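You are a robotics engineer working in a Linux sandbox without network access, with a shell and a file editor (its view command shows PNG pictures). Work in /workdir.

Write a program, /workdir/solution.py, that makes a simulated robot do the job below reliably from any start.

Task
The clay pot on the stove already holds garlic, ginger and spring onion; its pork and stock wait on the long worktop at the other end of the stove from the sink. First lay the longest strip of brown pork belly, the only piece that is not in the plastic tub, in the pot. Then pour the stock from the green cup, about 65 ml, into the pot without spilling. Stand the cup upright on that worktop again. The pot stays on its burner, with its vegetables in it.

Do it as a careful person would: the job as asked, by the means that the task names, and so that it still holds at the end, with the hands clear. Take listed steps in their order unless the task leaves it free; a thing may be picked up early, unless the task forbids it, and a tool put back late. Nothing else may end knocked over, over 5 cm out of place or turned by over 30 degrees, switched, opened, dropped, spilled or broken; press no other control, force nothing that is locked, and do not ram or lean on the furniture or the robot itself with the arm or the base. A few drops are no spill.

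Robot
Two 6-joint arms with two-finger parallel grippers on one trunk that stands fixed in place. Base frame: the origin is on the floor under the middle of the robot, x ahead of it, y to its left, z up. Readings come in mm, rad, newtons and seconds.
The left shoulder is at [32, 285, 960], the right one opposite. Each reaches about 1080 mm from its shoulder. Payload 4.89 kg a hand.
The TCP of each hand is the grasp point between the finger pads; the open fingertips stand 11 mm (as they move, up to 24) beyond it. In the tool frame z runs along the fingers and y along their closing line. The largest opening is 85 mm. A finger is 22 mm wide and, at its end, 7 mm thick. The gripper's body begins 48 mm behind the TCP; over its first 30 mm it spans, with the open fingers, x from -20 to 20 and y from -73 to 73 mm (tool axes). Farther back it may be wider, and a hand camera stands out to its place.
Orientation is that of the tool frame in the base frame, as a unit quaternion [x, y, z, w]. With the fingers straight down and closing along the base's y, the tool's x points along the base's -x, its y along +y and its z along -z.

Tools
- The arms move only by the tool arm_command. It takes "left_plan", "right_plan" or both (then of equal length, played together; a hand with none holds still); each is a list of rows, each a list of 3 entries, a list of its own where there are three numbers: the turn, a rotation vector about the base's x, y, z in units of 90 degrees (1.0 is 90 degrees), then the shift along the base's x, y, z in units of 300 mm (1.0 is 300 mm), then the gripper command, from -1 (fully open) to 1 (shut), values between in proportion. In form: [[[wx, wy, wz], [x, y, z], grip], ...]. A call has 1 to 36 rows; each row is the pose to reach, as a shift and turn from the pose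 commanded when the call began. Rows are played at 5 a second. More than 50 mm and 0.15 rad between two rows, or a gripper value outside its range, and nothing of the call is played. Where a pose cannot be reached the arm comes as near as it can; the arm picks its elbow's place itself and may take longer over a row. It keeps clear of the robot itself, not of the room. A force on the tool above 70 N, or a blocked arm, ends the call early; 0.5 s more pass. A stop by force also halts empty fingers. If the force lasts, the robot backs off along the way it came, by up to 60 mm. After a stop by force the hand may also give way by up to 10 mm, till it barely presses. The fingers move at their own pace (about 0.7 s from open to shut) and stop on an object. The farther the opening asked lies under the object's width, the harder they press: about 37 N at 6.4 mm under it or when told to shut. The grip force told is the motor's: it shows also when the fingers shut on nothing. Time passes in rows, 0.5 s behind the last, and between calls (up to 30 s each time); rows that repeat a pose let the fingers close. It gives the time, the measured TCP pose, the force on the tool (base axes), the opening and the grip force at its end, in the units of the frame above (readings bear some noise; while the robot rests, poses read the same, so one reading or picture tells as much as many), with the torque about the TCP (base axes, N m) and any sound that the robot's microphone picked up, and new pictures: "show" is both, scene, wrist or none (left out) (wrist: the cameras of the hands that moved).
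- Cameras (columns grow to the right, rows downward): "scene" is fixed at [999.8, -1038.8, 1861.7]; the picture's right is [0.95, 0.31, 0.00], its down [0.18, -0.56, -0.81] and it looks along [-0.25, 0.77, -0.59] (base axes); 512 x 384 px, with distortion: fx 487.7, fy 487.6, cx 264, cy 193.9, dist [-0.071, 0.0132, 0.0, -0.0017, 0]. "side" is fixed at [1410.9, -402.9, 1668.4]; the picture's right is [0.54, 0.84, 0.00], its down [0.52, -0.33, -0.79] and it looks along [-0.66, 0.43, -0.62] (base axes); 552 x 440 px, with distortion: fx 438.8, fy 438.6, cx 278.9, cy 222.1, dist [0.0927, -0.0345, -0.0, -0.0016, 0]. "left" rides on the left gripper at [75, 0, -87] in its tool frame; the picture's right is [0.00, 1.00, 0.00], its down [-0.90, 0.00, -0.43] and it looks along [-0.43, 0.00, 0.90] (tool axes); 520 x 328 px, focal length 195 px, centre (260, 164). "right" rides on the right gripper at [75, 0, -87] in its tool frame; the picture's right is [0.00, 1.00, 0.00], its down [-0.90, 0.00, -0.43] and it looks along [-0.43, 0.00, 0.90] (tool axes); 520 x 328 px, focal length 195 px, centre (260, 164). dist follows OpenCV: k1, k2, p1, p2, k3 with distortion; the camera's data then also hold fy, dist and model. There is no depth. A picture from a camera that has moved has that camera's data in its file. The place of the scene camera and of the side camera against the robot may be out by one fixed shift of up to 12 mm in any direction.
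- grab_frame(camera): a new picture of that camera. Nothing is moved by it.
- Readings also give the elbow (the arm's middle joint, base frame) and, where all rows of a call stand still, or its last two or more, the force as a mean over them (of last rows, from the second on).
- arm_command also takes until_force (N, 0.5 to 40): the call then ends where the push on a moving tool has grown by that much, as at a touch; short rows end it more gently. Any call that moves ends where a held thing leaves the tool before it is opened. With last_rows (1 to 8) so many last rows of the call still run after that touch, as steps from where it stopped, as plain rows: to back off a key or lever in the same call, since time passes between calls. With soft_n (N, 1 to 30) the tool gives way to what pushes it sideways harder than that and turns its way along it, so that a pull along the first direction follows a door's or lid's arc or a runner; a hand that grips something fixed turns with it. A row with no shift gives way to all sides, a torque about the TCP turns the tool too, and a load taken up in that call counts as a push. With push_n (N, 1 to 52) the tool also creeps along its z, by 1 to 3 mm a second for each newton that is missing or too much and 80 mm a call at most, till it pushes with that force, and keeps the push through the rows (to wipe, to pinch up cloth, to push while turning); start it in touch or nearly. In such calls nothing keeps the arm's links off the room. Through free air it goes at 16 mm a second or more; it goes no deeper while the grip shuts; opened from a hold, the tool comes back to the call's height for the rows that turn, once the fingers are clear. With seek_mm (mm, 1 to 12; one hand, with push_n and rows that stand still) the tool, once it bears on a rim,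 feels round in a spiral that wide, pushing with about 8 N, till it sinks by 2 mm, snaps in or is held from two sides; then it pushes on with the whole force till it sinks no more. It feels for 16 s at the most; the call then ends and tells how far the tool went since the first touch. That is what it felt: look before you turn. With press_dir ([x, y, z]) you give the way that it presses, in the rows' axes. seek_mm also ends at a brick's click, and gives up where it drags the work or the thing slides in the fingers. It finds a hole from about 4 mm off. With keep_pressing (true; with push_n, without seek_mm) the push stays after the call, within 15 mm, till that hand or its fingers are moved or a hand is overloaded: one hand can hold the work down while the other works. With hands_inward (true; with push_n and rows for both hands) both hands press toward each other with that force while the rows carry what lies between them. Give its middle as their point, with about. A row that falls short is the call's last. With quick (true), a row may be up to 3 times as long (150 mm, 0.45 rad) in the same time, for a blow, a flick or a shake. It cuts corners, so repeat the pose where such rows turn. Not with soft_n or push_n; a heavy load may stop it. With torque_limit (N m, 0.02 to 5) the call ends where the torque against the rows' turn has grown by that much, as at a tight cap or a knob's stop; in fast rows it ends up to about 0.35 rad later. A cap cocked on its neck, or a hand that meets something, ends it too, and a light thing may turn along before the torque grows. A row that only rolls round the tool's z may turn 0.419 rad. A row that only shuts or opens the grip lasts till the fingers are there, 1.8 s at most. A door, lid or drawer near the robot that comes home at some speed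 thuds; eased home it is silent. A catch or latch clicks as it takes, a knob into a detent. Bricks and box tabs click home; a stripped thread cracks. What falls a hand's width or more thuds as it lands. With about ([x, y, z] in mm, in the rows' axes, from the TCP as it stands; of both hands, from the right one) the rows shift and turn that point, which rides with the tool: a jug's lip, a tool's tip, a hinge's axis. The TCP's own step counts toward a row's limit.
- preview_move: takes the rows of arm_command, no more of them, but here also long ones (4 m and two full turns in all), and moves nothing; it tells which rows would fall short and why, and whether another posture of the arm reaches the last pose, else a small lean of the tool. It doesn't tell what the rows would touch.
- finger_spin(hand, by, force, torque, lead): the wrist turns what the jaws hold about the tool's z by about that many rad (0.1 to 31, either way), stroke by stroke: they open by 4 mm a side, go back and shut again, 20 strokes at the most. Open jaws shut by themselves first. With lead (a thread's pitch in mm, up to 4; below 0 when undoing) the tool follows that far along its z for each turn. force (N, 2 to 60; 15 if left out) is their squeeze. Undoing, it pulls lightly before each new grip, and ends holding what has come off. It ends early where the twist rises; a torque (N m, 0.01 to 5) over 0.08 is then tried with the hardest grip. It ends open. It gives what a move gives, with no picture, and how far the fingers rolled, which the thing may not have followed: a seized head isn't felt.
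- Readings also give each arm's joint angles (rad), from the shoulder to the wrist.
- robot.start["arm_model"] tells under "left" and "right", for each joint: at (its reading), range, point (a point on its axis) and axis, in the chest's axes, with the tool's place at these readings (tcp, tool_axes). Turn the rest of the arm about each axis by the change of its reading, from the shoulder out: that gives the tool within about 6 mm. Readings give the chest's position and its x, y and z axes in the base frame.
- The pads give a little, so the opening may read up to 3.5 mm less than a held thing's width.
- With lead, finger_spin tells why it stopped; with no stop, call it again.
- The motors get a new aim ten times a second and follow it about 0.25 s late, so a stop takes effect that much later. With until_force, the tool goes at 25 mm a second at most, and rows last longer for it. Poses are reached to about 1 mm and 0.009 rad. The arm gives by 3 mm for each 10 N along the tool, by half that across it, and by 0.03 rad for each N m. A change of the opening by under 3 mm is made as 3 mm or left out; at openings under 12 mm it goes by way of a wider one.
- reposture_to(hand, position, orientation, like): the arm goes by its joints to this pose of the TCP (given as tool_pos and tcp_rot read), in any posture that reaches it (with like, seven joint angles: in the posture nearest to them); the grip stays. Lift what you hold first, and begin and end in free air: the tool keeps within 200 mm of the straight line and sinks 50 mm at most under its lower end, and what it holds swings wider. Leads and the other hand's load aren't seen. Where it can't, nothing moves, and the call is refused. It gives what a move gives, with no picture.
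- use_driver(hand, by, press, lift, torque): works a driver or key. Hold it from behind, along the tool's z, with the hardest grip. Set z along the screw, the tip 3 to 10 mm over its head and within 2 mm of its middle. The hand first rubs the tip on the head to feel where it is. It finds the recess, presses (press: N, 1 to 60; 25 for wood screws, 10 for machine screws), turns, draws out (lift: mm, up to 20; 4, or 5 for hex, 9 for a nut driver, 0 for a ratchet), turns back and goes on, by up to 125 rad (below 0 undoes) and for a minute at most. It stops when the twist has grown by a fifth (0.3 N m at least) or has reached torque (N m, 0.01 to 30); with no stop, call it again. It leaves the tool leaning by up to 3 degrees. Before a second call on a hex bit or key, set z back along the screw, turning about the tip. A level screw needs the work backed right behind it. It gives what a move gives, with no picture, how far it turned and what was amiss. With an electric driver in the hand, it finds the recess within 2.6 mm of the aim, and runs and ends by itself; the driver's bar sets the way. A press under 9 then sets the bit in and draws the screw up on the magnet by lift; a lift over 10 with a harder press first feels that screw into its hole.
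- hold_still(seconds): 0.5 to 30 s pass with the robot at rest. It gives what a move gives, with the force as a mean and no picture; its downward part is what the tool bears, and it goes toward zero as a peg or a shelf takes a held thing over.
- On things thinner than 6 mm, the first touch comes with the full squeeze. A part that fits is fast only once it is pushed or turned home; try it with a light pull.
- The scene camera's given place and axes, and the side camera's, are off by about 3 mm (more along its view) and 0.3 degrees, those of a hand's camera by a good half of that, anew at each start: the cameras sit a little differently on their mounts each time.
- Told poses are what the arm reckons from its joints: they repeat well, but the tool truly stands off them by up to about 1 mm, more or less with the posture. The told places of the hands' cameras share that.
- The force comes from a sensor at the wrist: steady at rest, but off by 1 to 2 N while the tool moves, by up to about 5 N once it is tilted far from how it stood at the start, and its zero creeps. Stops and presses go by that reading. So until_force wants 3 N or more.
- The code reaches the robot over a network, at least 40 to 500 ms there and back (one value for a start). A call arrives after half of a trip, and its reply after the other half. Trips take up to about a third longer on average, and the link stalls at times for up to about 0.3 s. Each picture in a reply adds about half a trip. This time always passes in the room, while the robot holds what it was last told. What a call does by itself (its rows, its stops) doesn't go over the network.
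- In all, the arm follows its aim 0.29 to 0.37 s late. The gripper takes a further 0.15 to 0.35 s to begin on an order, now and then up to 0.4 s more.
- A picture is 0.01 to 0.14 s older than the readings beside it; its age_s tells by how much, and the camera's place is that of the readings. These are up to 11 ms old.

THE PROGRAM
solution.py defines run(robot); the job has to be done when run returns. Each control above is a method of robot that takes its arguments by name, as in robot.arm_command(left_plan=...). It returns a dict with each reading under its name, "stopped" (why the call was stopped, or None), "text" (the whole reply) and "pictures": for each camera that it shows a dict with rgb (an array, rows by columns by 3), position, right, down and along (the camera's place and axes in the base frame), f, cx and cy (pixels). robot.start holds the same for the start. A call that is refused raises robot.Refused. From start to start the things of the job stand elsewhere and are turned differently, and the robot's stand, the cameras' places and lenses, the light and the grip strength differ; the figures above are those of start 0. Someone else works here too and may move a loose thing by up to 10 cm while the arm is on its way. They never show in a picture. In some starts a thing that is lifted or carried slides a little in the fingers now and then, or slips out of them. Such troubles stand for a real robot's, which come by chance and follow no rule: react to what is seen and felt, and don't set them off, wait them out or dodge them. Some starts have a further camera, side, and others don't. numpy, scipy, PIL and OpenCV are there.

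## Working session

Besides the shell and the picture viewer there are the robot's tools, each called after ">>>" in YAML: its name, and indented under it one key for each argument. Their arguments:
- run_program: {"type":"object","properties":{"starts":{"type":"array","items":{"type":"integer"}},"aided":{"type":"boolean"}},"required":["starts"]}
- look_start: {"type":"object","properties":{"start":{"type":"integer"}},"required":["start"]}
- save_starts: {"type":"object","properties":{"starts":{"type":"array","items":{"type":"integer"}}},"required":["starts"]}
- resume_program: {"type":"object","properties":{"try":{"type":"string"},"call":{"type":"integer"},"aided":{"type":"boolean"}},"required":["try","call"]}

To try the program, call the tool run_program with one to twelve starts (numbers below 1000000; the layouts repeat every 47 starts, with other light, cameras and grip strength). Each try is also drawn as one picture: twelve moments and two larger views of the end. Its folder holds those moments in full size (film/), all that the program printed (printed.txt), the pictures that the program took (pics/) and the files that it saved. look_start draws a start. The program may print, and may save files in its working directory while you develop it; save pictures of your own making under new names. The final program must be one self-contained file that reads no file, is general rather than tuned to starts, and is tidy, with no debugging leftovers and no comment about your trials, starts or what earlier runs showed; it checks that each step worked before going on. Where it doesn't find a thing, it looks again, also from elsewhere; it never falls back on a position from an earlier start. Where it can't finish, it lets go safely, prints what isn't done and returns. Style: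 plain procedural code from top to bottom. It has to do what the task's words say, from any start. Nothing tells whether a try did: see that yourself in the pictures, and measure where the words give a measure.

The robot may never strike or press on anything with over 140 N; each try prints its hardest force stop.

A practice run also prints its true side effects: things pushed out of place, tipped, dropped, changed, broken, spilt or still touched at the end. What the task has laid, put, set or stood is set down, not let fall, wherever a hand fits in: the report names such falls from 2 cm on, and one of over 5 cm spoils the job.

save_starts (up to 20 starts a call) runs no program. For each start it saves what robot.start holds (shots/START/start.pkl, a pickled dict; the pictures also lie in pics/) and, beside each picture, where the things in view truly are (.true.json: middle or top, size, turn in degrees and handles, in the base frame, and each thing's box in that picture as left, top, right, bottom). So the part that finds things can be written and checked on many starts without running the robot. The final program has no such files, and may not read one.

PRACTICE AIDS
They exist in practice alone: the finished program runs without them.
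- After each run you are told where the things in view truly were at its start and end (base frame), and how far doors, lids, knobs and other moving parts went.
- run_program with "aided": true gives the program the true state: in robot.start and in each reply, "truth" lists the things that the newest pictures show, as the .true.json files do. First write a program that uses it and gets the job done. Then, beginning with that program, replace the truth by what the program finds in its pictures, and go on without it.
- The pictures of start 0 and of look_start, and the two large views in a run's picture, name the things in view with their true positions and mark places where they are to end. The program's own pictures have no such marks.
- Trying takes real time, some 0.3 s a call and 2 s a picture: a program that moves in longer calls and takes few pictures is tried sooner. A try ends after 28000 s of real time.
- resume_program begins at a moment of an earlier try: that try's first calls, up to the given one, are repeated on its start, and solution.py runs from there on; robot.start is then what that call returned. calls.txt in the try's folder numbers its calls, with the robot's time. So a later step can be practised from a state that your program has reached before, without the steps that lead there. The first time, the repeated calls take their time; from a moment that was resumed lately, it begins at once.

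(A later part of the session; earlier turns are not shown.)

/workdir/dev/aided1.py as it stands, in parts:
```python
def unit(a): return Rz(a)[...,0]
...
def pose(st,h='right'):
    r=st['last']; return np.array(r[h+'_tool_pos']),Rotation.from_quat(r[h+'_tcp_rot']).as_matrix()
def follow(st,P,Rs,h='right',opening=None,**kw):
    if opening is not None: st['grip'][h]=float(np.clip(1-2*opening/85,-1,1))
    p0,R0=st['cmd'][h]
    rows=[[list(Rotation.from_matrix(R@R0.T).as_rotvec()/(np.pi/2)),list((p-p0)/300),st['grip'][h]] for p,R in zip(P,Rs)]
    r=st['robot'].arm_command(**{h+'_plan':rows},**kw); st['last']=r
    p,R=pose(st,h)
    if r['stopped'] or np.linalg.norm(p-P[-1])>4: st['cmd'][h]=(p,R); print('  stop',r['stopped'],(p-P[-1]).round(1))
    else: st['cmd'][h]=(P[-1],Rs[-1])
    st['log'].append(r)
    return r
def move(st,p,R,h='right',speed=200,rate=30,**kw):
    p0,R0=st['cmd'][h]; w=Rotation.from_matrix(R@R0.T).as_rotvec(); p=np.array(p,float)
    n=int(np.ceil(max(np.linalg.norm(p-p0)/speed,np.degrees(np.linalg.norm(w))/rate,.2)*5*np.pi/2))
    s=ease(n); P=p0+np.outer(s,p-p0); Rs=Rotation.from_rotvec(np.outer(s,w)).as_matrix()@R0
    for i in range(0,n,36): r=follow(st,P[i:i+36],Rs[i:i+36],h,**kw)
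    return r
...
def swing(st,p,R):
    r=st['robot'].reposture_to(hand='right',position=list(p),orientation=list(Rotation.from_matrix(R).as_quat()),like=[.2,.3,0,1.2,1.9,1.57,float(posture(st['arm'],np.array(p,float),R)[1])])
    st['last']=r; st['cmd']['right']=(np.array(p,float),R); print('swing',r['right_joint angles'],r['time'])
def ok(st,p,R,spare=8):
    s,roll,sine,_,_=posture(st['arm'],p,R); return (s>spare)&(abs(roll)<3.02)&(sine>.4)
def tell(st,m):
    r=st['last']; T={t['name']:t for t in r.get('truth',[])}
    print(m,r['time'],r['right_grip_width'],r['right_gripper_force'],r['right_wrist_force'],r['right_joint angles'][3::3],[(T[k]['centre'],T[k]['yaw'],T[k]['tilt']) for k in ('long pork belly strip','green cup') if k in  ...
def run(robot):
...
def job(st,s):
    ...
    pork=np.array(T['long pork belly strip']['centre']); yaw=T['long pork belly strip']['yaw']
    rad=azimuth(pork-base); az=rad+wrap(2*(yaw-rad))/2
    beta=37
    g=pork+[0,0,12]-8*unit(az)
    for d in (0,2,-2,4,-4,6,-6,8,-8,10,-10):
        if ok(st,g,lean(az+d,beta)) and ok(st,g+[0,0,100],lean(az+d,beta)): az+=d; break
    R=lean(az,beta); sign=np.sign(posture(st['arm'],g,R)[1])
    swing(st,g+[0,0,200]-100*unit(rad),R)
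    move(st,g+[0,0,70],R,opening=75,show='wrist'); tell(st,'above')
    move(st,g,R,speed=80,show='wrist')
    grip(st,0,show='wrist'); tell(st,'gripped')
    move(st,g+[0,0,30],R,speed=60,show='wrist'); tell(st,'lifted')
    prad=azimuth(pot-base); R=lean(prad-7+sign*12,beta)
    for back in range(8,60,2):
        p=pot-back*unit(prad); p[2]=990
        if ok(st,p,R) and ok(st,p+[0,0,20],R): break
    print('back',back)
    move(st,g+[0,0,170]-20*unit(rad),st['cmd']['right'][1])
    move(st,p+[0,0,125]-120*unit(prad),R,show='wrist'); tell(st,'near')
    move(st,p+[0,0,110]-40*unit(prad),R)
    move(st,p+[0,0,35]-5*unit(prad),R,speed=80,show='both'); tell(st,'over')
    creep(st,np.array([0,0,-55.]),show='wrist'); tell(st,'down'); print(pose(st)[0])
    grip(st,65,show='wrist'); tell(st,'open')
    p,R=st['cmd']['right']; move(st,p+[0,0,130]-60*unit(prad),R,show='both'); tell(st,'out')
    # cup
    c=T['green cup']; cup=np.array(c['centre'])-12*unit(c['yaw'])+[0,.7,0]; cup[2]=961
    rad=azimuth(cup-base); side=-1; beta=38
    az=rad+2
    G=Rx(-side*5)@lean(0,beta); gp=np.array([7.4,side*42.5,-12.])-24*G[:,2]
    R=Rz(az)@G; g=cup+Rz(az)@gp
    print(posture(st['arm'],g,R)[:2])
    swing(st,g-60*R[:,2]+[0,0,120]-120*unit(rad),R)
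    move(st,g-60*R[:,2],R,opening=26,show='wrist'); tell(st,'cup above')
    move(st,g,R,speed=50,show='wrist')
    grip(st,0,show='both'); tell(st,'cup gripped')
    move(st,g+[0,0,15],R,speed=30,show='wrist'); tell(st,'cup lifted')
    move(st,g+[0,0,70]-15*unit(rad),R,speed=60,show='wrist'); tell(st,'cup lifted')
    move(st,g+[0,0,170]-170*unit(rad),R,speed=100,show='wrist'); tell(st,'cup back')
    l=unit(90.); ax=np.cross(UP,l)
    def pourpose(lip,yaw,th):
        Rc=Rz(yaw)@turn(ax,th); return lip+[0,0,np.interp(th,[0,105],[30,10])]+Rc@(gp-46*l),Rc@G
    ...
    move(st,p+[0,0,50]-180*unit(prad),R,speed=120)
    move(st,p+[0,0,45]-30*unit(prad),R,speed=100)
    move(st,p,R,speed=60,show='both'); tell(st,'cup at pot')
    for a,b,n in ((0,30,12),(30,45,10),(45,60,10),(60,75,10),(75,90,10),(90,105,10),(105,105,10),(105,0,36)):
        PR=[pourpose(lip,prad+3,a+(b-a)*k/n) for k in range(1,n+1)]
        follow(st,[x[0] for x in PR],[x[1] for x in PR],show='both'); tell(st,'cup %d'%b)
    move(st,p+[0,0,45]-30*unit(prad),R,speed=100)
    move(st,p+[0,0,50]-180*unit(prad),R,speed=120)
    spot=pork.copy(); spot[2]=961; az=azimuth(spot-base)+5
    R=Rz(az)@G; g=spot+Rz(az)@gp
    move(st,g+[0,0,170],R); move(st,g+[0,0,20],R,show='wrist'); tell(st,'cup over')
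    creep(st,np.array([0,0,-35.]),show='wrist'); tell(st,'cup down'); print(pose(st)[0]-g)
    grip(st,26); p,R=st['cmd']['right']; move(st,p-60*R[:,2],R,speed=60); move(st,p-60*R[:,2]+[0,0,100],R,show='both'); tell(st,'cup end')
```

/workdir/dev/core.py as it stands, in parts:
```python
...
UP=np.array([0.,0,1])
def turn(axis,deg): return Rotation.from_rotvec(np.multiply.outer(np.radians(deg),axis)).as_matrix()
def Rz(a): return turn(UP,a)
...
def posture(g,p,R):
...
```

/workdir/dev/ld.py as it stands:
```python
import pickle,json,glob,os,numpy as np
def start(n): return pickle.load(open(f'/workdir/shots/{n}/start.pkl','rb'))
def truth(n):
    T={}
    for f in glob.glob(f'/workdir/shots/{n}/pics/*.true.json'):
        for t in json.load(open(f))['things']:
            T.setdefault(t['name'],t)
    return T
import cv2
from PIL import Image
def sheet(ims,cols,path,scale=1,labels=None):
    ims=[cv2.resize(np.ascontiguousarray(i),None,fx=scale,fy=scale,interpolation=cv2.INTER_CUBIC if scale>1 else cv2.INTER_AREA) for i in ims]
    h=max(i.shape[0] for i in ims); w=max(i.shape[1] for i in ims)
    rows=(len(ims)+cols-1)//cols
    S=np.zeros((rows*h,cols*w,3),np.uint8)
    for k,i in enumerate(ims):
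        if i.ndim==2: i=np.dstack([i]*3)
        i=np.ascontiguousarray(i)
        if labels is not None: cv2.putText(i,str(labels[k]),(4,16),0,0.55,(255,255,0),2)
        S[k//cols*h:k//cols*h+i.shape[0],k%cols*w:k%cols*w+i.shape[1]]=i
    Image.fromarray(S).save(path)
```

>>> run_program:
  starts: [1]
  aided: true

```text
start 1: the program crashed; ended at 81 s after 30 calls; force stops 0; side effects: green cup tipped; green cup is still touched; picture: runs/006_start1/film.png
truly, at the start (base frame, mm): long pork belly strip middle [821.0, -167.0, 934.0], turned -153.0 degrees; clay pot middle [813.0, 318.0, 993.0], turned -135.0 degrees; green cup middle [1044.0, -136.0, 935.0], turned 127.0 degrees; worktop top [686.0, -629.0, 910.0], turned -135.0 degrees; lid middle [574.0, -628.0, 1093.0], turned -135.0 degrees; soy sauce bottle middle [574.0, -628.0, 1004.0], turned -135.0 degrees; short pork belly piece middle [468.0, -542.0, 933.0], turned -135.0 degrees; red pork belly strip middle [418.0, -463.0, 936.0], turned -134.0 degrees; plastic tub middle [474.0, -474.0, 938.0], turned -135.0 degrees; thick pork belly piece middle [523.0, -488.0, 938.0], turned -135.0 degrees; pork belly cube middle [475.0, -406.0, 935.0], turned -130.0 degrees; narrow pork belly strip middle [529.0, -416.0, 935.0], turned -43.0 degrees; kitchen scale tare button middle [388.0, -805.0, 929.0], slid to -0.0 (shut 0.0, open 2.0); dial middle [622.0, -721.0, 958.0], turned to 0.0 degrees (shut 0.0, open 355.0); kitchen scale middle [488.0, -827.0, 919.0], turned -135.0 degrees; kitchen timer middle [622.0, -721.0, 927.0], turned -125.0 degrees
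truly, at the end (base frame, mm): long pork belly strip middle [802.0, 295.0, 981.0], turned -136.0 degrees; clay pot middle [813.0, 318.0, 993.0], turned -135.0 degrees; green cup middle [761.0, 250.0, 1093.0], turned -120.0 degrees; worktop top [686.0, -629.0, 910.0], turned -135.0 degrees; garlic clove middle [756.0, 308.0, 958.0], turned -51.0 degrees; ginger slice middle [752.0, 307.0, 952.0], turned -136.0 degrees; spring onion piece middle [774.0, 280.0, 953.0], turned -70.0 degrees; spring onion piece middle [778.0, 286.0, 954.0], turned -65.0 degrees; spring onion piece middle [757.0, 349.0, 957.0], turned 65.0 degrees; spring onion piece middle [789.0, 307.0, 953.0], turned 101.0 degrees; spring onion piece middle [748.0, 369.0, 961.0], turned 60.0 degrees; spring onion piece middle [775.0, 341.0, 954.0], turned -128.0 degrees; ginger slice middle [751.0, 364.0, 956.0], turned -149.0 degrees; spring onion piece middle [798.0, 322.0, 953.0], turned 96.0 degrees; spring onion piece middle [821.0, 294.0, 953.0], turned 63.0 degrees; spring onion piece middle [781.0, 366.0, 956.0], turned -125.0 degrees
truly, parts that move: kitchen scale tare button slides from 0 (shut) to 2 (open) mm: -0 at the start, -0 to -0 on the way, -0 at the end; dial turns from 0 (shut) to 355 (open) degrees: 0 at the start, 0 to 0 on the way, 0 at the end; front right burner knob turns from 0 (shut) to 270 (open) degrees: 180 at the start, 180 to 180 on the way, 180 at the end; rear right burner knob turns from 0 (shut) to 270 (open) degrees: 0 at the start, 0 to 0 on the way, 0 at the end
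ar along as the tool got [ 0.   0.1 30.9]
down 31.5 39.6 25.2 [-0.5, 0.5, -0.4] [0.401, 2.939] [([792.0, 299.0, 985.0], -131.0, 3)]
[ 786.6  292.2 1000.9]
open 33.1 64.8 0.1 [-0.4, 0.6, 0.1] [0.401, 2.939] [([792.0, 299.0, 985.0], -131.0, 8)]
out 35.1 64.8 0.0 [-0.4, 1.0, -0.1] [0.588, 2.929] [([792.0, 299.0, 985.0], -131.0, 8)]
(np.float64(18.588271513368), np.float64(2.98308178179672))
swing [-0.014, 0.595, 0.0, 1.091, 2.306, 1.307, 2.932] 37.8
cup above 40.8 25.9 0.0 [-1.2, 0.9, -0.1] [0.67, 2.972] [([1044.0, -136.0, 935.0], 127.0, 0)]
cup gripped 45.4 6.7 25.9 [-1.6, 0.1, -0.1] [0.435, 2.986] [([1044.0, -136.0, 935.0], 127.0, 0)]
cup lifted 47.0 6.7 26.1 [-1.2, 0.6, -2.7] [0.398, 2.985] [([1045.0, -136.0, 948.0], 127.0, 3)]
cup lifted 49.4 6.7 26.0 [-1.0, 0.8, -3.0] [0.429, 2.981] [([1030.0, -140.0, 1003.0], 127.0, 3)]
cup back 53.2 6.3 25.6 [-1.2, 0.5, -2.4] [1.145, 2.939] [([881.0, -181.0, 1101.0], 127.0, 3)]
back 85
cup at pot 64.7 5.5 24.6 [-0.6, 0.5, -2.1] [0.651, 2.929] [([762.0, 248.0, 1043.0], 155.0, 4)]
cup 30 68.0 5.9 24.9 [-1.2, 0.2, -3.0] [0.639, 2.709] [([771.0, 240.0, 1059.0], 158.0, 32)]
cup 45 70.8 5.9 24.9 [-1.8, 1.2, -2.4] [0.637, 2.571] [([772.0, 239.0, 1068.0], 163.0, 47)]
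cup 60 73.7 5.9 25.2 [-2.3, 0.9, -1.7] [0.614, 2.377] [([771.0, 241.0, 1079.0], 172.0, 61)]
cup 75 76.6 4.8 23.5 [-3.3, 0.4, -1.7] [0.525, 2.105] [([768.0, 245.0, 1085.0], -180.0, 74)]
cup 90 79.5 4.8 22.9 [-3.1, 0.6, -0.8] [0.182, 1.723] [([763.0, 251.0, 1092.0], -132.0, 89)]
  stop None [ 12.7 -14.7   6.2]
cup 105 80.9 4.8 23.5 [-2.8, 0.7, -1.8] [0.021, 1.639] [([761.0, 250.0, 1093.0], -120.0, 92)]
Traceback (most recent call last):
  File "solution.py", line 65, in run
    try: job(st,s)
         ~~~^^^^^^
  File "solution.py", line 123, in job
    follow(st,[x[0] for x in PR],[x[1] for x in PR],show='both'); tell(st,'cup %d'%b)
    ~~~~~~^^^^^^^^^^^^^^^^^^^^^^^^^^^^^^^^^^^^^^^^^^^^^^^^^^^^^^
  File "solution.py", line 36, in follow
    r=st['robot'].arm_command(**{h+'_plan':rows},**kw); st['last']=r
Refused: row 1 steps farther than a row can; nothing moved
```

```bash
cd /workdir/dev; head -12 ../runs/006_start1/printed.txt; python3 -c "
from ld import *
L=pickle.load(open('../runs/006_start1/log.pkl','rb'))
I=[i for i,r in enumerate(L) if 'right' in r['pictures']]
print(I)
I=[I[k] for k in (0,3,4,6,8,9,11,12,15,16,17,18)]
sheet([L[i]['pictures']['right']['rgb'] for i in I],3,'/tmp/a.png',1,I)
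"
```

```text
swing [0.035, 0.169, 0.0, 1.649, 2.416, 1.314, 2.786] 9.1
above 11.2 75.1 0.1 [-1.2, 1.4, 0.2] [1.538, 2.822] [([821.0, -167.0, 934.0], -153.0, 1)]
gripped 15.8 39.6 25.4 [-1.3, 0.9, 2.3] [1.607, 2.822] [([821.0, -166.0, 934.0], -153.0, 1)]
lifted 17.4 39.2 25.8 [-1.5, 0.6, -3.2] [1.581, 2.822] [([821.0, -166.0, 963.0], -153.0, 1)]
back 32
near 23.3 39.6 26.2 [-0.9, 0.2, -2.7] [0.958, 2.918] [([710.0, 218.0, 1100.0], -131.0, 3)]
over 27.6 39.6 25.8 [-0.4, 1.1, -2.3] [0.318, 2.939] [([792.0, 299.0, 1009.0], -131.0, 3)]
  stop stopped in row 16 (right hand): the force on the tool changed by as much as was asked; the commanded pose now lies on the row's line, as far along as the tool got [ 0.   0.1 30.9]
down 31.5 39.6 25.2 [-0.5, 0.5, -0.4] [0.401, 2.939] [([792.0, 299.0, 985.0], -131.0, 3)]
[ 786.6  292.2 1000.9]
open 33.1 64.8 0.1 [-0.4, 0.6, 0.1] [0.401, 2.939] [([792.0, 299.0, 985.0], -131.0, 8)]
out 35.1 64.8 0.0 [-0.4, 1.0, -0.1] [0.588, 2.929] [([792.0, 299.0, 985.0], -131.0, 8)]
[1, 2, 3, 4, 6, 8, 9, 10, 11, 12, 13, 14, 15, 16, 17, 20, 21, 22, 23, 24, 25, 26]
```

View /tmp/a.png

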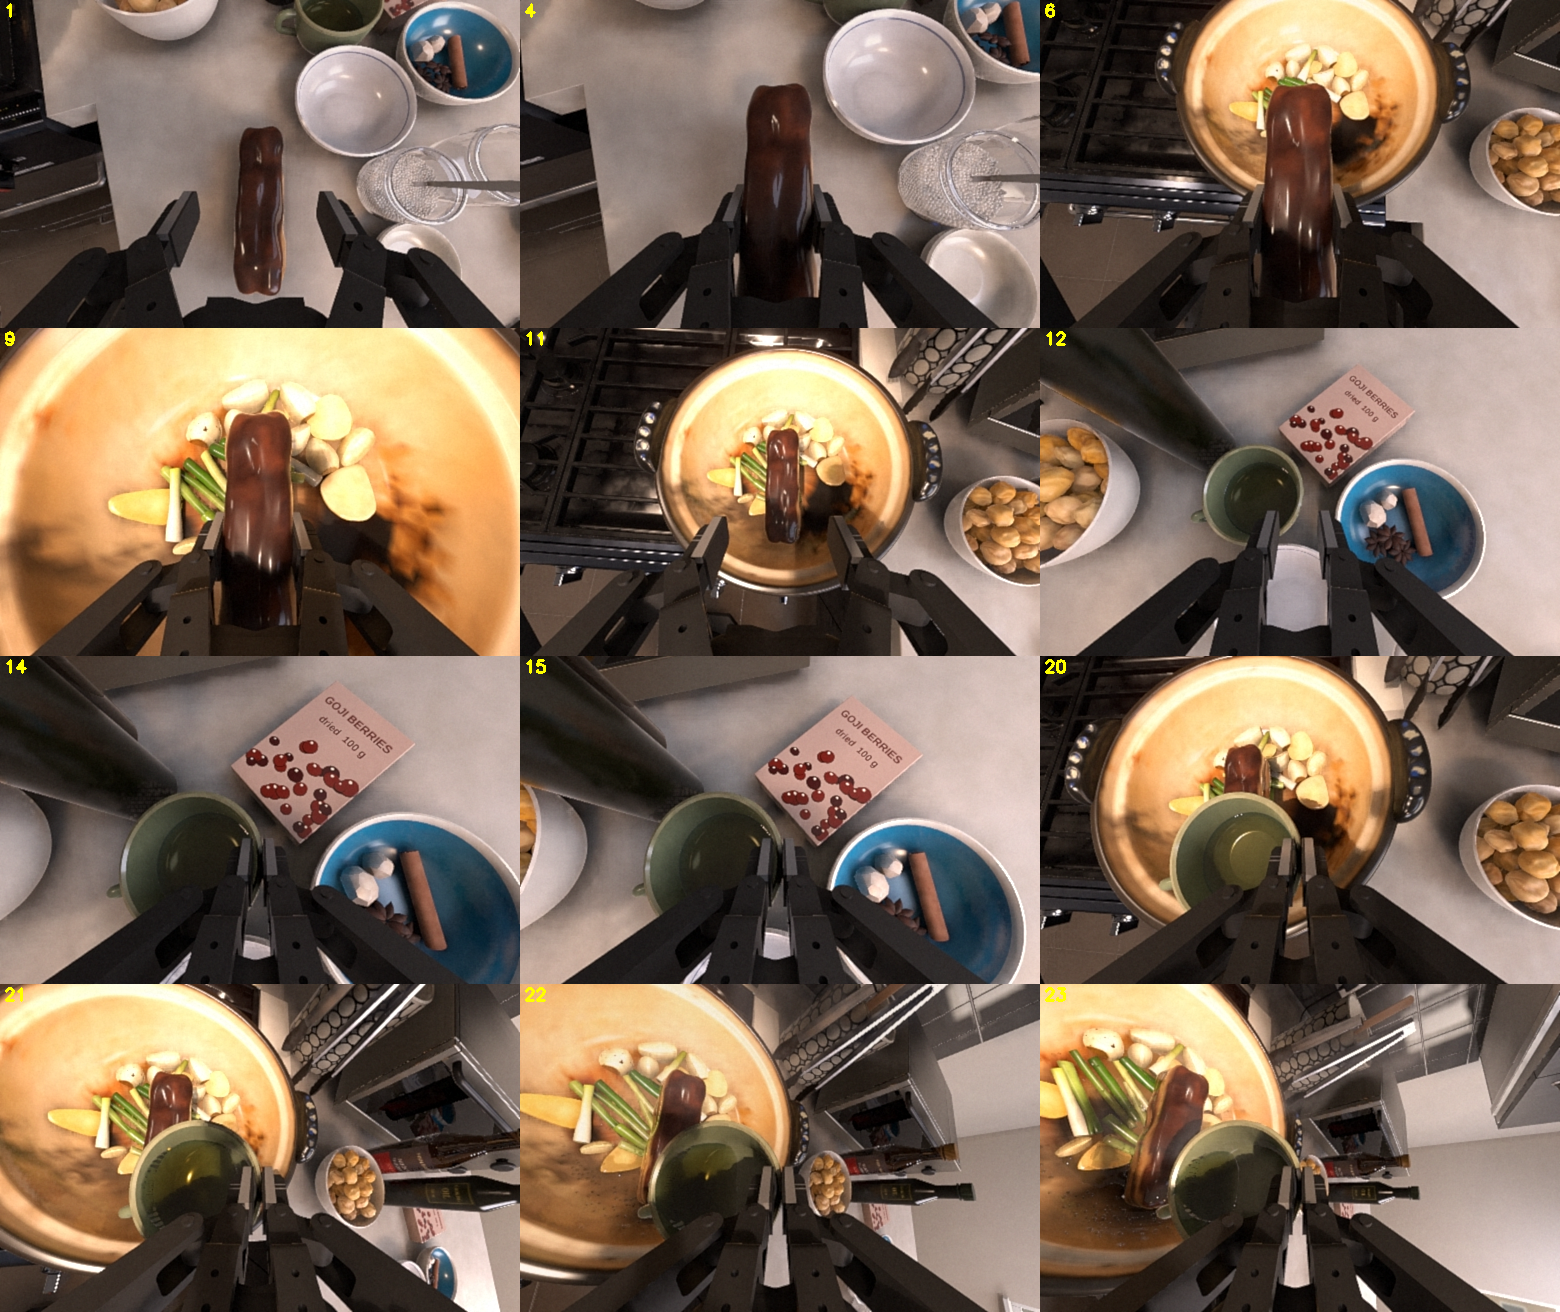

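View /workdir/runs/006_start1/film.png

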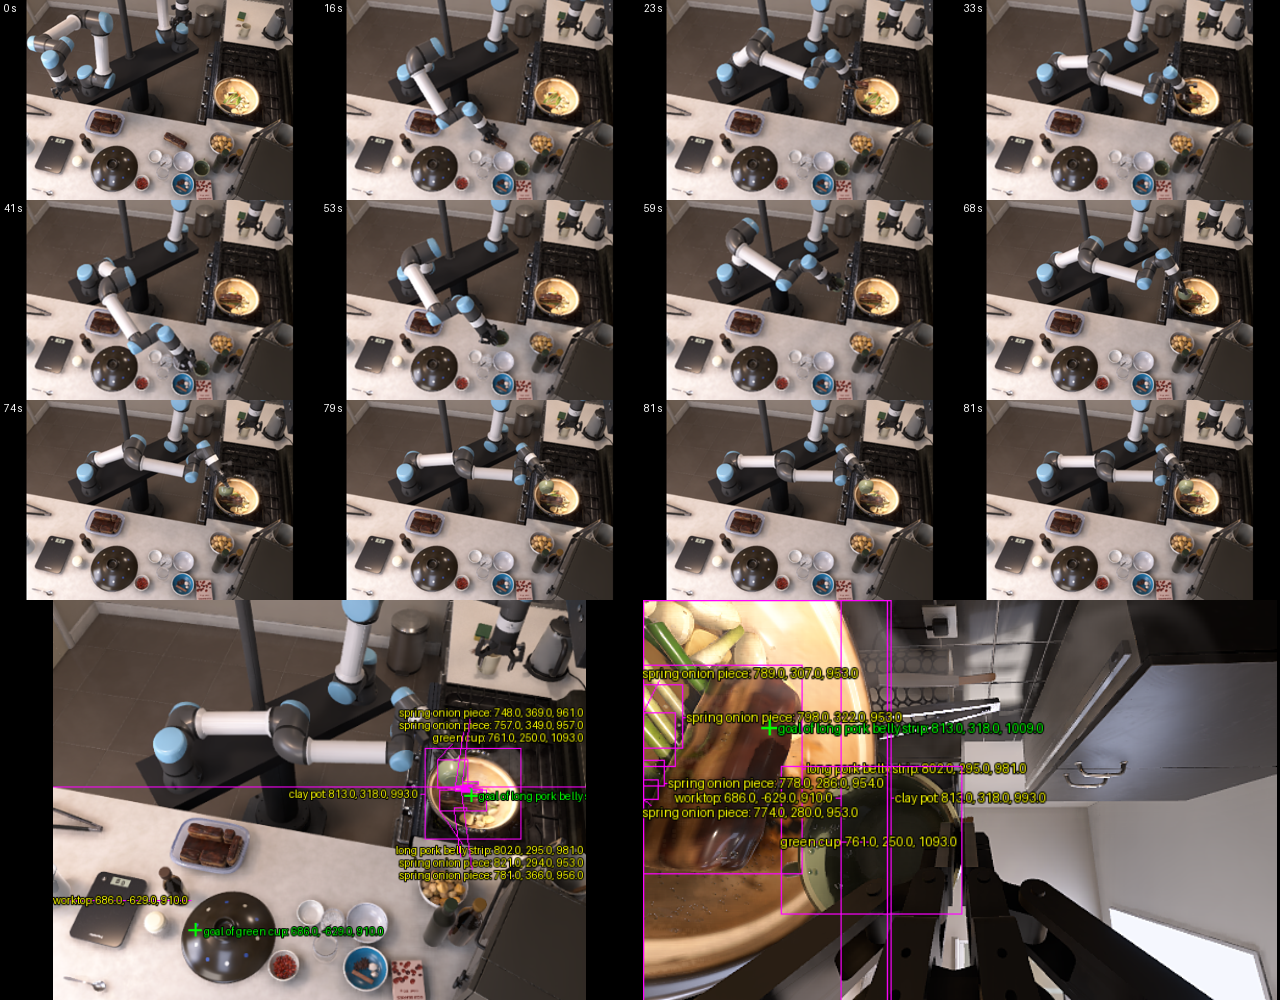

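```bash
cd /workdir/dev; cat > inhand.py <<'E'
import sys
from ld import *; from core import *
L=pickle.load(open(sys.argv[1]+'/log.pkl','rb'))
for i,r in enumerate(L):
    T={t['name']:t for t in r.get('truth',[])}
    if r['right_gripper_force']<5: continue
    k='green cup' if r['right_grip_width']<20 else 'long pork belly strip'
    if k in T and r['pictures']:
        R=Rotation.from_quat(r['right_tcp_rot']).as_matrix()
        print(i,r['time'],k[:5],((np.array(T[k]['centre'])-r['right_tool_pos'])@R).round(1),T[k]['tilt'],r['right_grip_width'],r['right_gripper_force'],r['right_wrist_force'],r['right_torque'])
E
python3 inhand.py ../runs/006_start1
```

```text
3 15.8 long  [-1.  -0.8 15.3] 1 39.6 25.4 [-1.3, 0.9, 2.3] [-0.05, -0.23, -0.08]
4 17.4 long  [-1.5 -0.7 15.8] 1 39.2 25.8 [-1.5, 0.6, -3.2] [-0.04, -0.24, -0.08]
6 23.3 long  [-2.4 -0.1 16.7] 3 39.6 26.2 [-0.9, 0.2, -2.7] [-0.02, -0.12, -0.06]
8 27.6 long  [-3.  -0.4 17.7] 3 39.6 25.8 [-0.4, 1.1, -2.3] [-0.15, -0.05, -0.06]
9 31.5 long  [-2.7 -0.4 17.9] 3 39.6 25.2 [-0.5, 0.5, -0.4] [-0.05, -0.08, -0.05]
14 45.4 green [-20.4 -52.3  31.8] 0 6.7 25.9 [-1.6, 0.1, -0.1] [-0.01, -0.22, -0.04]
15 47.0 green [-20.9 -51.8  33.7] 3 6.7 26.1 [-1.2, 0.6, -2.7] [-0.14, -0.22, -0.07]
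16 49.4 green [-20.8 -51.7  33.4] 3 6.7 26.0 [-1.0, 0.8, -3.0] [-0.16, -0.22, -0.08]
17 53.2 green [-22.  -52.   35.7] 3 6.3 25.6 [-1.2, 0.5, -2.4] [-0.14, -0.22, -0.06]
20 64.7 green [-23.8 -52.   40.1] 4 5.5 24.6 [-0.6, 0.5, -2.1] [-0.13, -0.14, -0.06]
21 68.0 green [-23.6 -52.5  39.9] 32 5.9 24.9 [-1.2, 0.2, -3.0] [-0.03, -0.24, -0.03]
22 70.8 green [-23.4 -52.6  39.4] 47 5.9 24.9 [-1.8, 1.2, -2.4] [-0.1, -0.24, -0.13]
23 73.7 green [-22.7 -52.   38.7] 61 5.9 25.2 [-2.3, 0.9, -1.7] [-0.05, -0.18, -0.1]
24 76.6 green [-22.1 -54.   40.3] 74 4.8 23.5 [-3.3, 0.4, -1.7] [-0.01, -0.15, -0.04]
25 79.5 green [-21.2 -54.2  40.1] 89 4.8 22.9 [-3.1, 0.6, -0.8] [0.01, 0.04, -0.08]
26 80.9 green [-21.1 -53.7  40.6] 92 4.8 23.5 [-2.8, 0.7, -1.8] [0.01, -0.03, -0.12]
```

```bash
cd /workdir/dev; python3 - <<'E'
s=open('aided1.py').read()
s=s.replace("""    print(m,r['time'],""","""    if 0: print(m,r['time'],""").replace("; print('swing',r['right_joint angles'],r['time'])","").replace("; print('  stop',r['stopped'],(p-P[-1]).round(1))","; print('  stop',len(st['log']),(r['stopped'] or '')[28:90],(p-P[-1]).round(1))")
s=s.replace("np.array([7.4,side*42.5,-12.])","np.array([9,side*42.,-16.])")
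a=s.index("    def pourpose"); b=s.index("    spot=pork.copy()")
s=s[:a]+'''    def pourpose(lip,y0,y1,th):
        th=np.asarray(th,float)
        Rc=Rz(np.interp(th,[15,100],[y0,y1]))@turn(ax,th); return lip+np.outer(np.interp(th,[0,50,100],[45,35,25]),UP)+Rc@(gp-46*l),Rc@G
    def search():
      for back in range(0,90,5):
        lip=pot-back*unit(prad)+20*unit(prad+90)
        for y1 in range(0,70,10):
          for y0 in range(-10,30,5):
            if ok(st,*pourpose(lip,prad+y0,prad+y1,np.arange(0,101,5))).all(): print('back',back,y0,y1); return lip,prad+y0,prad+y1
    plan=search()
    p,R=[x[0] for x in pourpose(*plan,[0])]
    move(st,p+[0,0,35]-180*unit(prad),R,speed=160,show='wrist')
    move(st,p+[0,0,30]-30*unit(prad),R,speed=130,show='wrist')
    move(st,p,R,speed=60,show='wrist')
    for a,b,n in ((0,30,10),(30,65,20),(65,100,15),(100,100,8),(100,0,20)):
        follow(st,*pourpose(*plan,a+(b-a)*np.arange(1,n+1)/n),show='wrist')
    move(st,p+[0,0,30]-30*unit(prad),R,speed=100,show='wrist')
    move(st,p+[0,0,35]-180*unit(prad),R,show='wrist')
'''+s[b:]
s=s.replace("show='both'","show='wrist'").replace("; print(pose(st)[0]-g)","").replace("; print(pose(st)[0])","").replace("    print(posture(st['arm'],g,R)[:2])\n","")
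open('aided1.py','w').write(s)
E
cat core.py aided1.py > ../solution.py
```

```text
(no output)
```

>>> run_program:
  starts: [1,2,3,4,5,6]
  aided: true

```text
start 1: the program ran to its end; ended at 100 s after 36 calls; force stops 0; side effects: none; picture: runs/007_start1/film.png
truly, at the start (base frame, mm): long pork belly strip middle [821.0, -167.0, 934.0], turned -153.0 degrees; clay pot middle [813.0, 318.0, 993.0], turned -135.0 degrees; green cup middle [1044.0, -136.0, 935.0], turned 127.0 degrees; worktop top [686.0, -629.0, 910.0], turned -135.0 degrees; lid middle [574.0, -628.0, 1093.0], turned -135.0 degrees; soy sauce bottle middle [574.0, -628.0, 1004.0], turned -135.0 degrees; short pork belly piece middle [468.0, -542.0, 933.0], turned -135.0 degrees; red pork belly strip middle [418.0, -463.0, 936.0], turned -134.0 degrees; plastic tub middle [474.0, -474.0, 938.0], turned -135.0 degrees; thick pork belly piece middle [523.0, -488.0, 938.0], turned -135.0 degrees; pork belly cube middle [475.0, -406.0, 935.0], turned -130.0 degrees; narrow pork belly strip middle [529.0, -416.0, 935.0], turned -43.0 degrees; kitchen scale tare button middle [388.0, -805.0, 929.0], slid to -0.0 (shut 0.0, open 2.0); dial middle [622.0, -721.0, 958.0], turned to 0.0 degrees (shut 0.0, open 355.0); kitchen scale middle [488.0, -827.0, 919.0], turned -135.0 degrees; kitchen timer middle [622.0, -721.0, 927.0], turned -125.0 degrees
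truly, at the end (base frame, mm): long pork belly strip middle [869.0, -149.0, 934.0], turned -158.0 degrees; clay pot middle [813.0, 318.0, 993.0], turned -135.0 degrees; green cup middle [815.0, -159.0, 981.0], turned 126.0 degrees; worktop top [686.0, -629.0, 910.0], turned -135.0 degrees; sugar spoon middle [910.0, -306.0, 951.0], turned -70.0 degrees; sugar jar middle [900.0, -286.0, 937.0], turned -135.0 degrees; sauce dish middle [836.0, -323.0, 923.0], turned -135.0 degrees; small white bowl middle [958.0, -206.0, 931.0], turned -135.0 degrees; empty glass jar middle [950.0, -345.0, 939.0], turned -135.0 degrees; star anise middle [1042.0, -272.0, 921.0], turned -135.0 degrees; star anise middle [1051.0, -280.0, 930.0], turned -102.0 degrees; star anise middle [1042.0, -295.0, 923.0], turned -116.0 degrees; lid middle [1093.0, -61.0, 1163.0], turned -132.0 degrees; spice bowl middle [1063.0, -285.0, 930.0], turned -135.0 degrees; peeled chestnut middle [989.0, -4.0, 962.0], turned 118.0 degrees; goji berry dish middle [930.0, -470.0, 928.0], turned -135.0 degrees
truly, parts that move: kitchen scale tare button slides from 0 (shut) to 2 (open) mm: -0 at the start, -0 to -0 on the way, -0 at the end; dial turns from 0 (shut) to 355 (open) degrees: 0 at the start, 0 to 0 on the way, 0 at the end; front right burner knob turns from 0 (shut) to 270 (open) degrees: 180 at the start, 180 to 180 on the way, 180 at the end
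back 32
  stop 5 ): the held thing left the tool; the commanded pose is now the [ 11.1   3.8 -79.1]
  stop 9 d): the force on the tool changed by as much as was asked; the [-0.3 -0.  10.7]
back 60 0 20
  stop 29  [ 0.7 -3.3 13.8]
  stop 30 ): the force on the tool changed by as much as was asked; the  [-0.6 -0.9 38.1]
  stop 32  [ 1.1  0.6 -4.8]

start 2: the program ran to its end; ended at 103 s after 36 calls; force stops 0; side effects: none; picture: runs/007_start2/film.png
truly, at the start (base frame, mm): long pork belly strip middle [660.0, -260.0, 934.0], turned 91.0 degrees; clay pot middle [742.0, 248.0, 993.0], turned -135.0 degrees; green cup middle [973.0, -207.0, 935.0], turned 127.0 degrees; worktop top [615.0, -700.0, 910.0], turned -135.0 degrees; ginger slice middle [670.0, 301.0, 963.0], turned -146.0 degrees; oven dial middle [439.0, 286.0, 866.0], turned to 0.0 degrees (shut 0.0, open 270.0); garlic clove middle [672.0, 256.0, 954.0], turned 156.0 degrees; spring onion piece middle [684.0, 288.0, 959.0], turned 50.0 degrees; ginger slice middle [685.0, 234.0, 952.0], turned -135.0 degrees; rear right burner knob middle [536.0, 190.0, 866.0], turned to 0.0 degrees (shut 0.0, open 270.0); spring onion piece middle [698.0, 287.0, 953.0], turned -86.0 degrees; spring onion piece middle [700.0, 216.0, 955.0], turned -62.0 degrees; spring onion piece middle [706.0, 236.0, 956.0], turned 106.0 degrees; spring onion piece middle [700.0, 201.0, 954.0], turned -68.0 degrees; rear left burner knob middle [342.0, 383.0, 866.0], turned to 0.0 degrees (shut 0.0, open 270.0)
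truly, at the end (base frame, mm): long pork belly strip middle [776.0, 295.0, 977.0], turned 107.0 degrees; clay pot middle [783.0, 276.0, 993.0], turned -133.0 degrees; green cup middle [658.0, -250.0, 935.0], turned 125.0 degrees; worktop top [615.0, -700.0, 910.0], turned -135.0 degrees; sauce dish middle [766.0, -394.0, 923.0], turned -135.0 degrees; sugar spoon middle [839.0, -376.0, 951.0], turned -70.0 degrees; sugar jar middle [830.0, -357.0, 937.0], turned -135.0 degrees; narrow pork belly strip middle [458.0, -486.0, 935.0], turned -43.0 degrees; small white bowl middle [887.0, -276.0, 931.0], turned -135.0 degrees; empty glass jar middle [880.0, -416.0, 939.0], turned -135.0 degrees; pork belly cube middle [404.0, -477.0, 935.0], turned -130.0 degrees; thick pork belly piece middle [452.0, -559.0, 938.0], turned -135.0 degrees; clay pot lid middle [687.0, -630.0, 949.0], turned -135.0 degrees; goji berry dish middle [859.0, -541.0, 928.0], turned -135.0 degrees; middle bar grate middle [644.0, 492.0, 926.0], turned -135.0 degrees; plastic tub middle [403.0, -544.0, 938.0], turned -135.0 degrees
truly, parts that move: oven dial turns from 0 (shut) to 270 (open) degrees: 0 at the start, 0 to 0 on the way, 0 at the end; rear right burner knob turns from 0 (shut) to 270 (open) degrees: 0 at the start, 0 to 0 on the way, 0 at the end; rear left burner knob turns from 0 (shut) to 270 (open) degrees: 0 at the start, 0 to 0 on the way, 0 at the end; front right burner knob turns from 0 (shut) to 270 (open) degrees: 180 at the start, 180 to 180 on the way, 180 at the end; cutlery drawer slides from 0 (shut) to 420 (open) mm: 0 at the start, 0 to 0 on the way, 0 at the end
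back 8
  stop 9 d): the force on the tool changed by as much as was asked; the [ 0.4  0.4 32.4]
back 0 0 10
  stop 23  [-3.6 -0.1  6.8]
  stop 25  [ 3.8 -0.5 -6.8]
  stop 30 d): the force on the tool changed by as much as was asked; the [-0.3  0.  19.8]

start 3: the program ran to its end; ended at 113 s after 36 calls; force stops 0; side effects: none; picture: runs/007_start3/film.png
truly, at the start (base frame, mm): long pork belly strip middle [722.0, -249.0, 934.0], turned -41.0 degrees; clay pot middle [778.0, 283.0, 993.0], turned -135.0 degrees; green cup middle [1008.0, -171.0, 935.0], turned 127.0 degrees; worktop top [651.0, -665.0, 910.0], turned -135.0 degrees
truly, at the end (base frame, mm): long pork belly strip middle [769.0, 289.0, 979.0], turned 35.0 degrees; clay pot middle [781.0, 285.0, 993.0], turned -135.0 degrees; green cup middle [716.0, -241.0, 935.0], turned 129.0 degrees; sauce dish middle [801.0, -359.0, 923.0], turned -135.0 degrees; sugar spoon middle [874.0, -341.0, 951.0], turned -70.0 degrees; sugar jar middle [865.0, -322.0, 937.0], turned -135.0 degrees; empty glass jar middle [915.0, -380.0, 939.0], turned -135.0 degrees; small white bowl middle [923.0, -241.0, 931.0], turned -135.0 degrees; narrow pork belly strip middle [493.0, -451.0, 935.0], turned -43.0 degrees; clay pot lid middle [722.0, -595.0, 949.0], turned -135.0 degrees; goji berry dish middle [894.0, -506.0, 928.0], turned -135.0 degrees; pork belly cube middle [439.0, -442.0, 935.0], turned -130.0 degrees; thick pork belly piece middle [487.0, -524.0, 938.0], turned -135.0 degrees; star anise middle [1006.0, -331.0, 923.0], turned -116.0 degrees; star anise middle [1007.0, -308.0, 921.0], turned -135.0 degrees; star anise middle [1016.0, -315.0, 930.0], turned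 -102.0 degrees
truly, parts that move: front right burner knob turns from 0 (shut) to 270 (open) degrees: 180 at the start, 180 to 180 on the way, 180 at the end
back 8
  stop 9 d): the force on the tool changed by as much as was asked; the [ 0.2  0.4 30.1]
back 10 0 20
  stop 30 d): the force on the tool changed by as much as was asked; the [ 0.2  0.1 17.2]

start 4: the program ran to its end; ended at 103 s after 36 calls; force stops 0; side effects: none; picture: runs/007_start4/film.png
truly, at the start (base frame, mm): long pork belly strip middle [676.0, -230.0, 934.0], turned -48.0 degrees; clay pot middle [778.0, 283.0, 993.0], turned -135.0 degrees; green cup middle [1008.0, -171.0, 935.0], turned 127.0 degrees; worktop top [651.0, -665.0, 910.0], turned -135.0 degrees; oven dial middle [474.0, 322.0, 866.0], turned to 0.0 degrees (shut 0.0, open 270.0); rear right burner knob middle [571.0, 225.0, 866.0], turned to 0.0 degrees (shut 0.0, open 270.0); ginger slice middle [706.0, 336.0, 963.0], turned -146.0 degrees; rear left burner knob middle [378.0, 419.0, 866.0], turned to 0.0 degrees (shut 0.0, open 270.0); garlic clove middle [707.0, 291.0, 954.0], turned 156.0 degrees; spring onion piece middle [719.0, 323.0, 959.0], turned 50.0 degrees; ginger slice middle [721.0, 269.0, 952.0], turned -135.0 degrees
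truly, at the end (base frame, mm): long pork belly strip middle [775.0, 285.0, 986.0], turned 25.0 degrees; clay pot middle [781.0, 285.0, 993.0], turned -136.0 degrees; green cup middle [680.0, -216.0, 935.0], turned 122.0 degrees; worktop top [651.0, -665.0, 910.0], turned -135.0 degrees; sauce dish middle [801.0, -359.0, 923.0], turned -135.0 degrees; sugar spoon middle [874.0, -341.0, 951.0], turned -70.0 degrees; sugar jar middle [865.0, -322.0, 937.0], turned -135.0 degrees; narrow pork belly strip middle [493.0, -451.0, 935.0], turned -43.0 degrees; pork belly cube middle [439.0, -442.0, 935.0], turned -130.0 degrees; empty glass jar middle [915.0, -380.0, 939.0], turned -135.0 degrees; small white bowl middle [923.0, -241.0, 931.0], turned -135.0 degrees; thick pork belly piece middle [487.0, -524.0, 938.0], turned -135.0 degrees; clay pot lid middle [722.0, -595.0, 949.0], turned -135.0 degrees; plastic tub middle [438.0, -509.0, 938.0], turned -135.0 degrees; middle bar grate middle [680.0, 527.0, 926.0], turned -135.0 degrees; goji berry dish middle [894.0, -506.0, 928.0], turned -135.0 degrees
truly, parts that move: oven dial turns from 0 (shut) to 270 (open) degrees: 0 at the start, 0 to 0 on the way, 0 at the end; rear right burner knob turns from 0 (shut) to 270 (open) degrees: 0 at the start, 0 to 0 on the way, 0 at the end; rear left burner knob turns from 0 (shut) to 270 (open) degrees: 0 at the start, 0 to 0 on the way, 0 at the end; cutlery drawer slides from 0 (shut) to 420 (open) mm: 0 at the start, 0 to 0 on the way, 0 at the end; front right burner knob turns from 0 (shut) to 270 (open) degrees: 180 at the start, 180 to 180 on the way, 180 at the end
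back 8
  stop 9 d): the force on the tool changed by as much as was asked; the [ 0.4  0.3 32.7]
back 10 0 20
  stop 30 ): the force on the tool changed by as much as was asked; the  [-0.4 -0.4 30.6]

start 5: the program ran to its end; ended at 100 s after 36 calls; force stops 0; side effects: none; picture: runs/007_start5/film.png
truly, at the start (base frame, mm): long pork belly strip middle [841.0, -72.0, 934.0], turned 158.0 degrees; clay pot middle [813.0, 318.0, 993.0], turned -135.0 degrees; green cup middle [1044.0, -136.0, 935.0], turned 127.0 degrees; worktop top [686.0, -629.0, 910.0], turned -135.0 degrees
truly, at the end (base frame, mm): long pork belly strip middle [799.0, 290.0, 980.0], turned -162.0 degrees; clay pot middle [813.0, 318.0, 993.0], turned -135.0 degrees; green cup middle [843.0, -58.0, 935.0], turned 127.0 degrees; worktop top [686.0, -629.0, 910.0], turned -135.0 degrees; small white bowl middle [958.0, -206.0, 931.0], turned -135.0 degrees; sugar spoon middle [910.0, -306.0, 951.0], turned -70.0 degrees; sugar jar middle [900.0, -286.0, 937.0], turned -135.0 degrees; peeled chestnut middle [989.0, -4.0, 962.0], turned 118.0 degrees; peeled chestnut middle [958.0, 16.0, 952.0], turned 127.0 degrees; peeled chestnut middle [955.0, 41.0, 963.0], turned 111.0 degrees; peeled chestnut middle [984.0, 19.0, 966.0], turned -140.0 degrees; peeled chestnut middle [983.0, 4.0, 944.0], turned -71.0 degrees; sauce dish middle [836.0, -323.0, 923.0], turned -135.0 degrees; peeled chestnut middle [953.0, 34.0, 940.0], turned -118.0 degrees; peeled chestnut middle [976.0, 52.0, 973.0], turned 46.0 degrees; lid middle [1093.0, -61.0, 1163.0], turned -132.0 degrees
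truly, parts that move: toaster oven timer dial turns from 0 (shut) to 270 (open) degrees: 0 at the start, 0 to 0 on the way, 0 at the end; front right burner knob turns from 0 (shut) to 270 (open) degrees: 180 at the start, 180 to 180 on the way, 180 at the end; rear right burner knob turns from 0 (shut) to 270 (open) degrees: 0 at the start, 0 to 0 on the way, 0 at the end
back 40
  stop 9 d): the force on the tool changed by as much as was asked; the [-0.1 -0.  27.9]
back 60 0 20
  stop 30 ): the force on the tool changed by as much as was asked; the  [ 0.3 -0.1 23.9]

start 6: the program ran to its end; ended at 103 s after 36 calls; force stops 0; side effects: none; picture: runs/007_start6/film.png
truly, at the start (base frame, mm): long pork belly strip middle [781.0, -126.0, 934.0], turned 78.0 degrees; clay pot middle [778.0, 283.0, 993.0], turned -135.0 degrees; green cup middle [1008.0, -171.0, 935.0], turned 127.0 degrees; worktop top [651.0, -665.0, 910.0], turned -135.0 degrees
truly, at the end (base frame, mm): long pork belly strip middle [778.0, 289.0, 985.0], turned 47.0 degrees; clay pot middle [781.0, 285.0, 993.0], turned -136.0 degrees; green cup middle [777.0, -117.0, 935.0], turned 134.0 degrees; worktop top [651.0, -665.0, 910.0], turned -135.0 degrees; sugar spoon middle [875.0, -341.0, 951.0], turned -70.0 degrees; sugar jar middle [865.0, -322.0, 937.0], turned -135.0 degrees; small white bowl middle [923.0, -241.0, 931.0], turned -135.0 degrees; sauce dish middle [801.0, -358.0, 923.0], turned -135.0 degrees; peeled chestnut middle [923.0, -19.0, 952.0], turned 127.0 degrees; peeled chestnut middle [954.0, -39.0, 962.0], turned 118.0 degrees; peeled chestnut middle [919.0, 5.0, 963.0], turned 111.0 degrees; peeled chestnut middle [949.0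, -17.0, 966.0], turned -140.0 degrees; peeled chestnut middle [948.0, -31.0, 944.0], turned -71.0 degrees; peeled chestnut middle [918.0, -1.0, 940.0], turned -118.0 degrees; peeled chestnut middle [941.0, 17.0, 973.0], turned 46.0 degrees; empty glass jar middle [915.0, -380.0, 939.0], turned -135.0 degrees
truly, parts that move: front right burner knob turns from 0 (shut) to 270 (open) degrees: 180 at the start, 180 to 180 on the way, 180 at the end
back 8
  stop 9 d): the force on the tool changed by as much as was asked; the [ 0.1 -0.2 31.3]
back 10 0 20
  stop 30 ): the force on the tool changed by as much as was asked; the  [ 0.1 -0.4 20.8]
```

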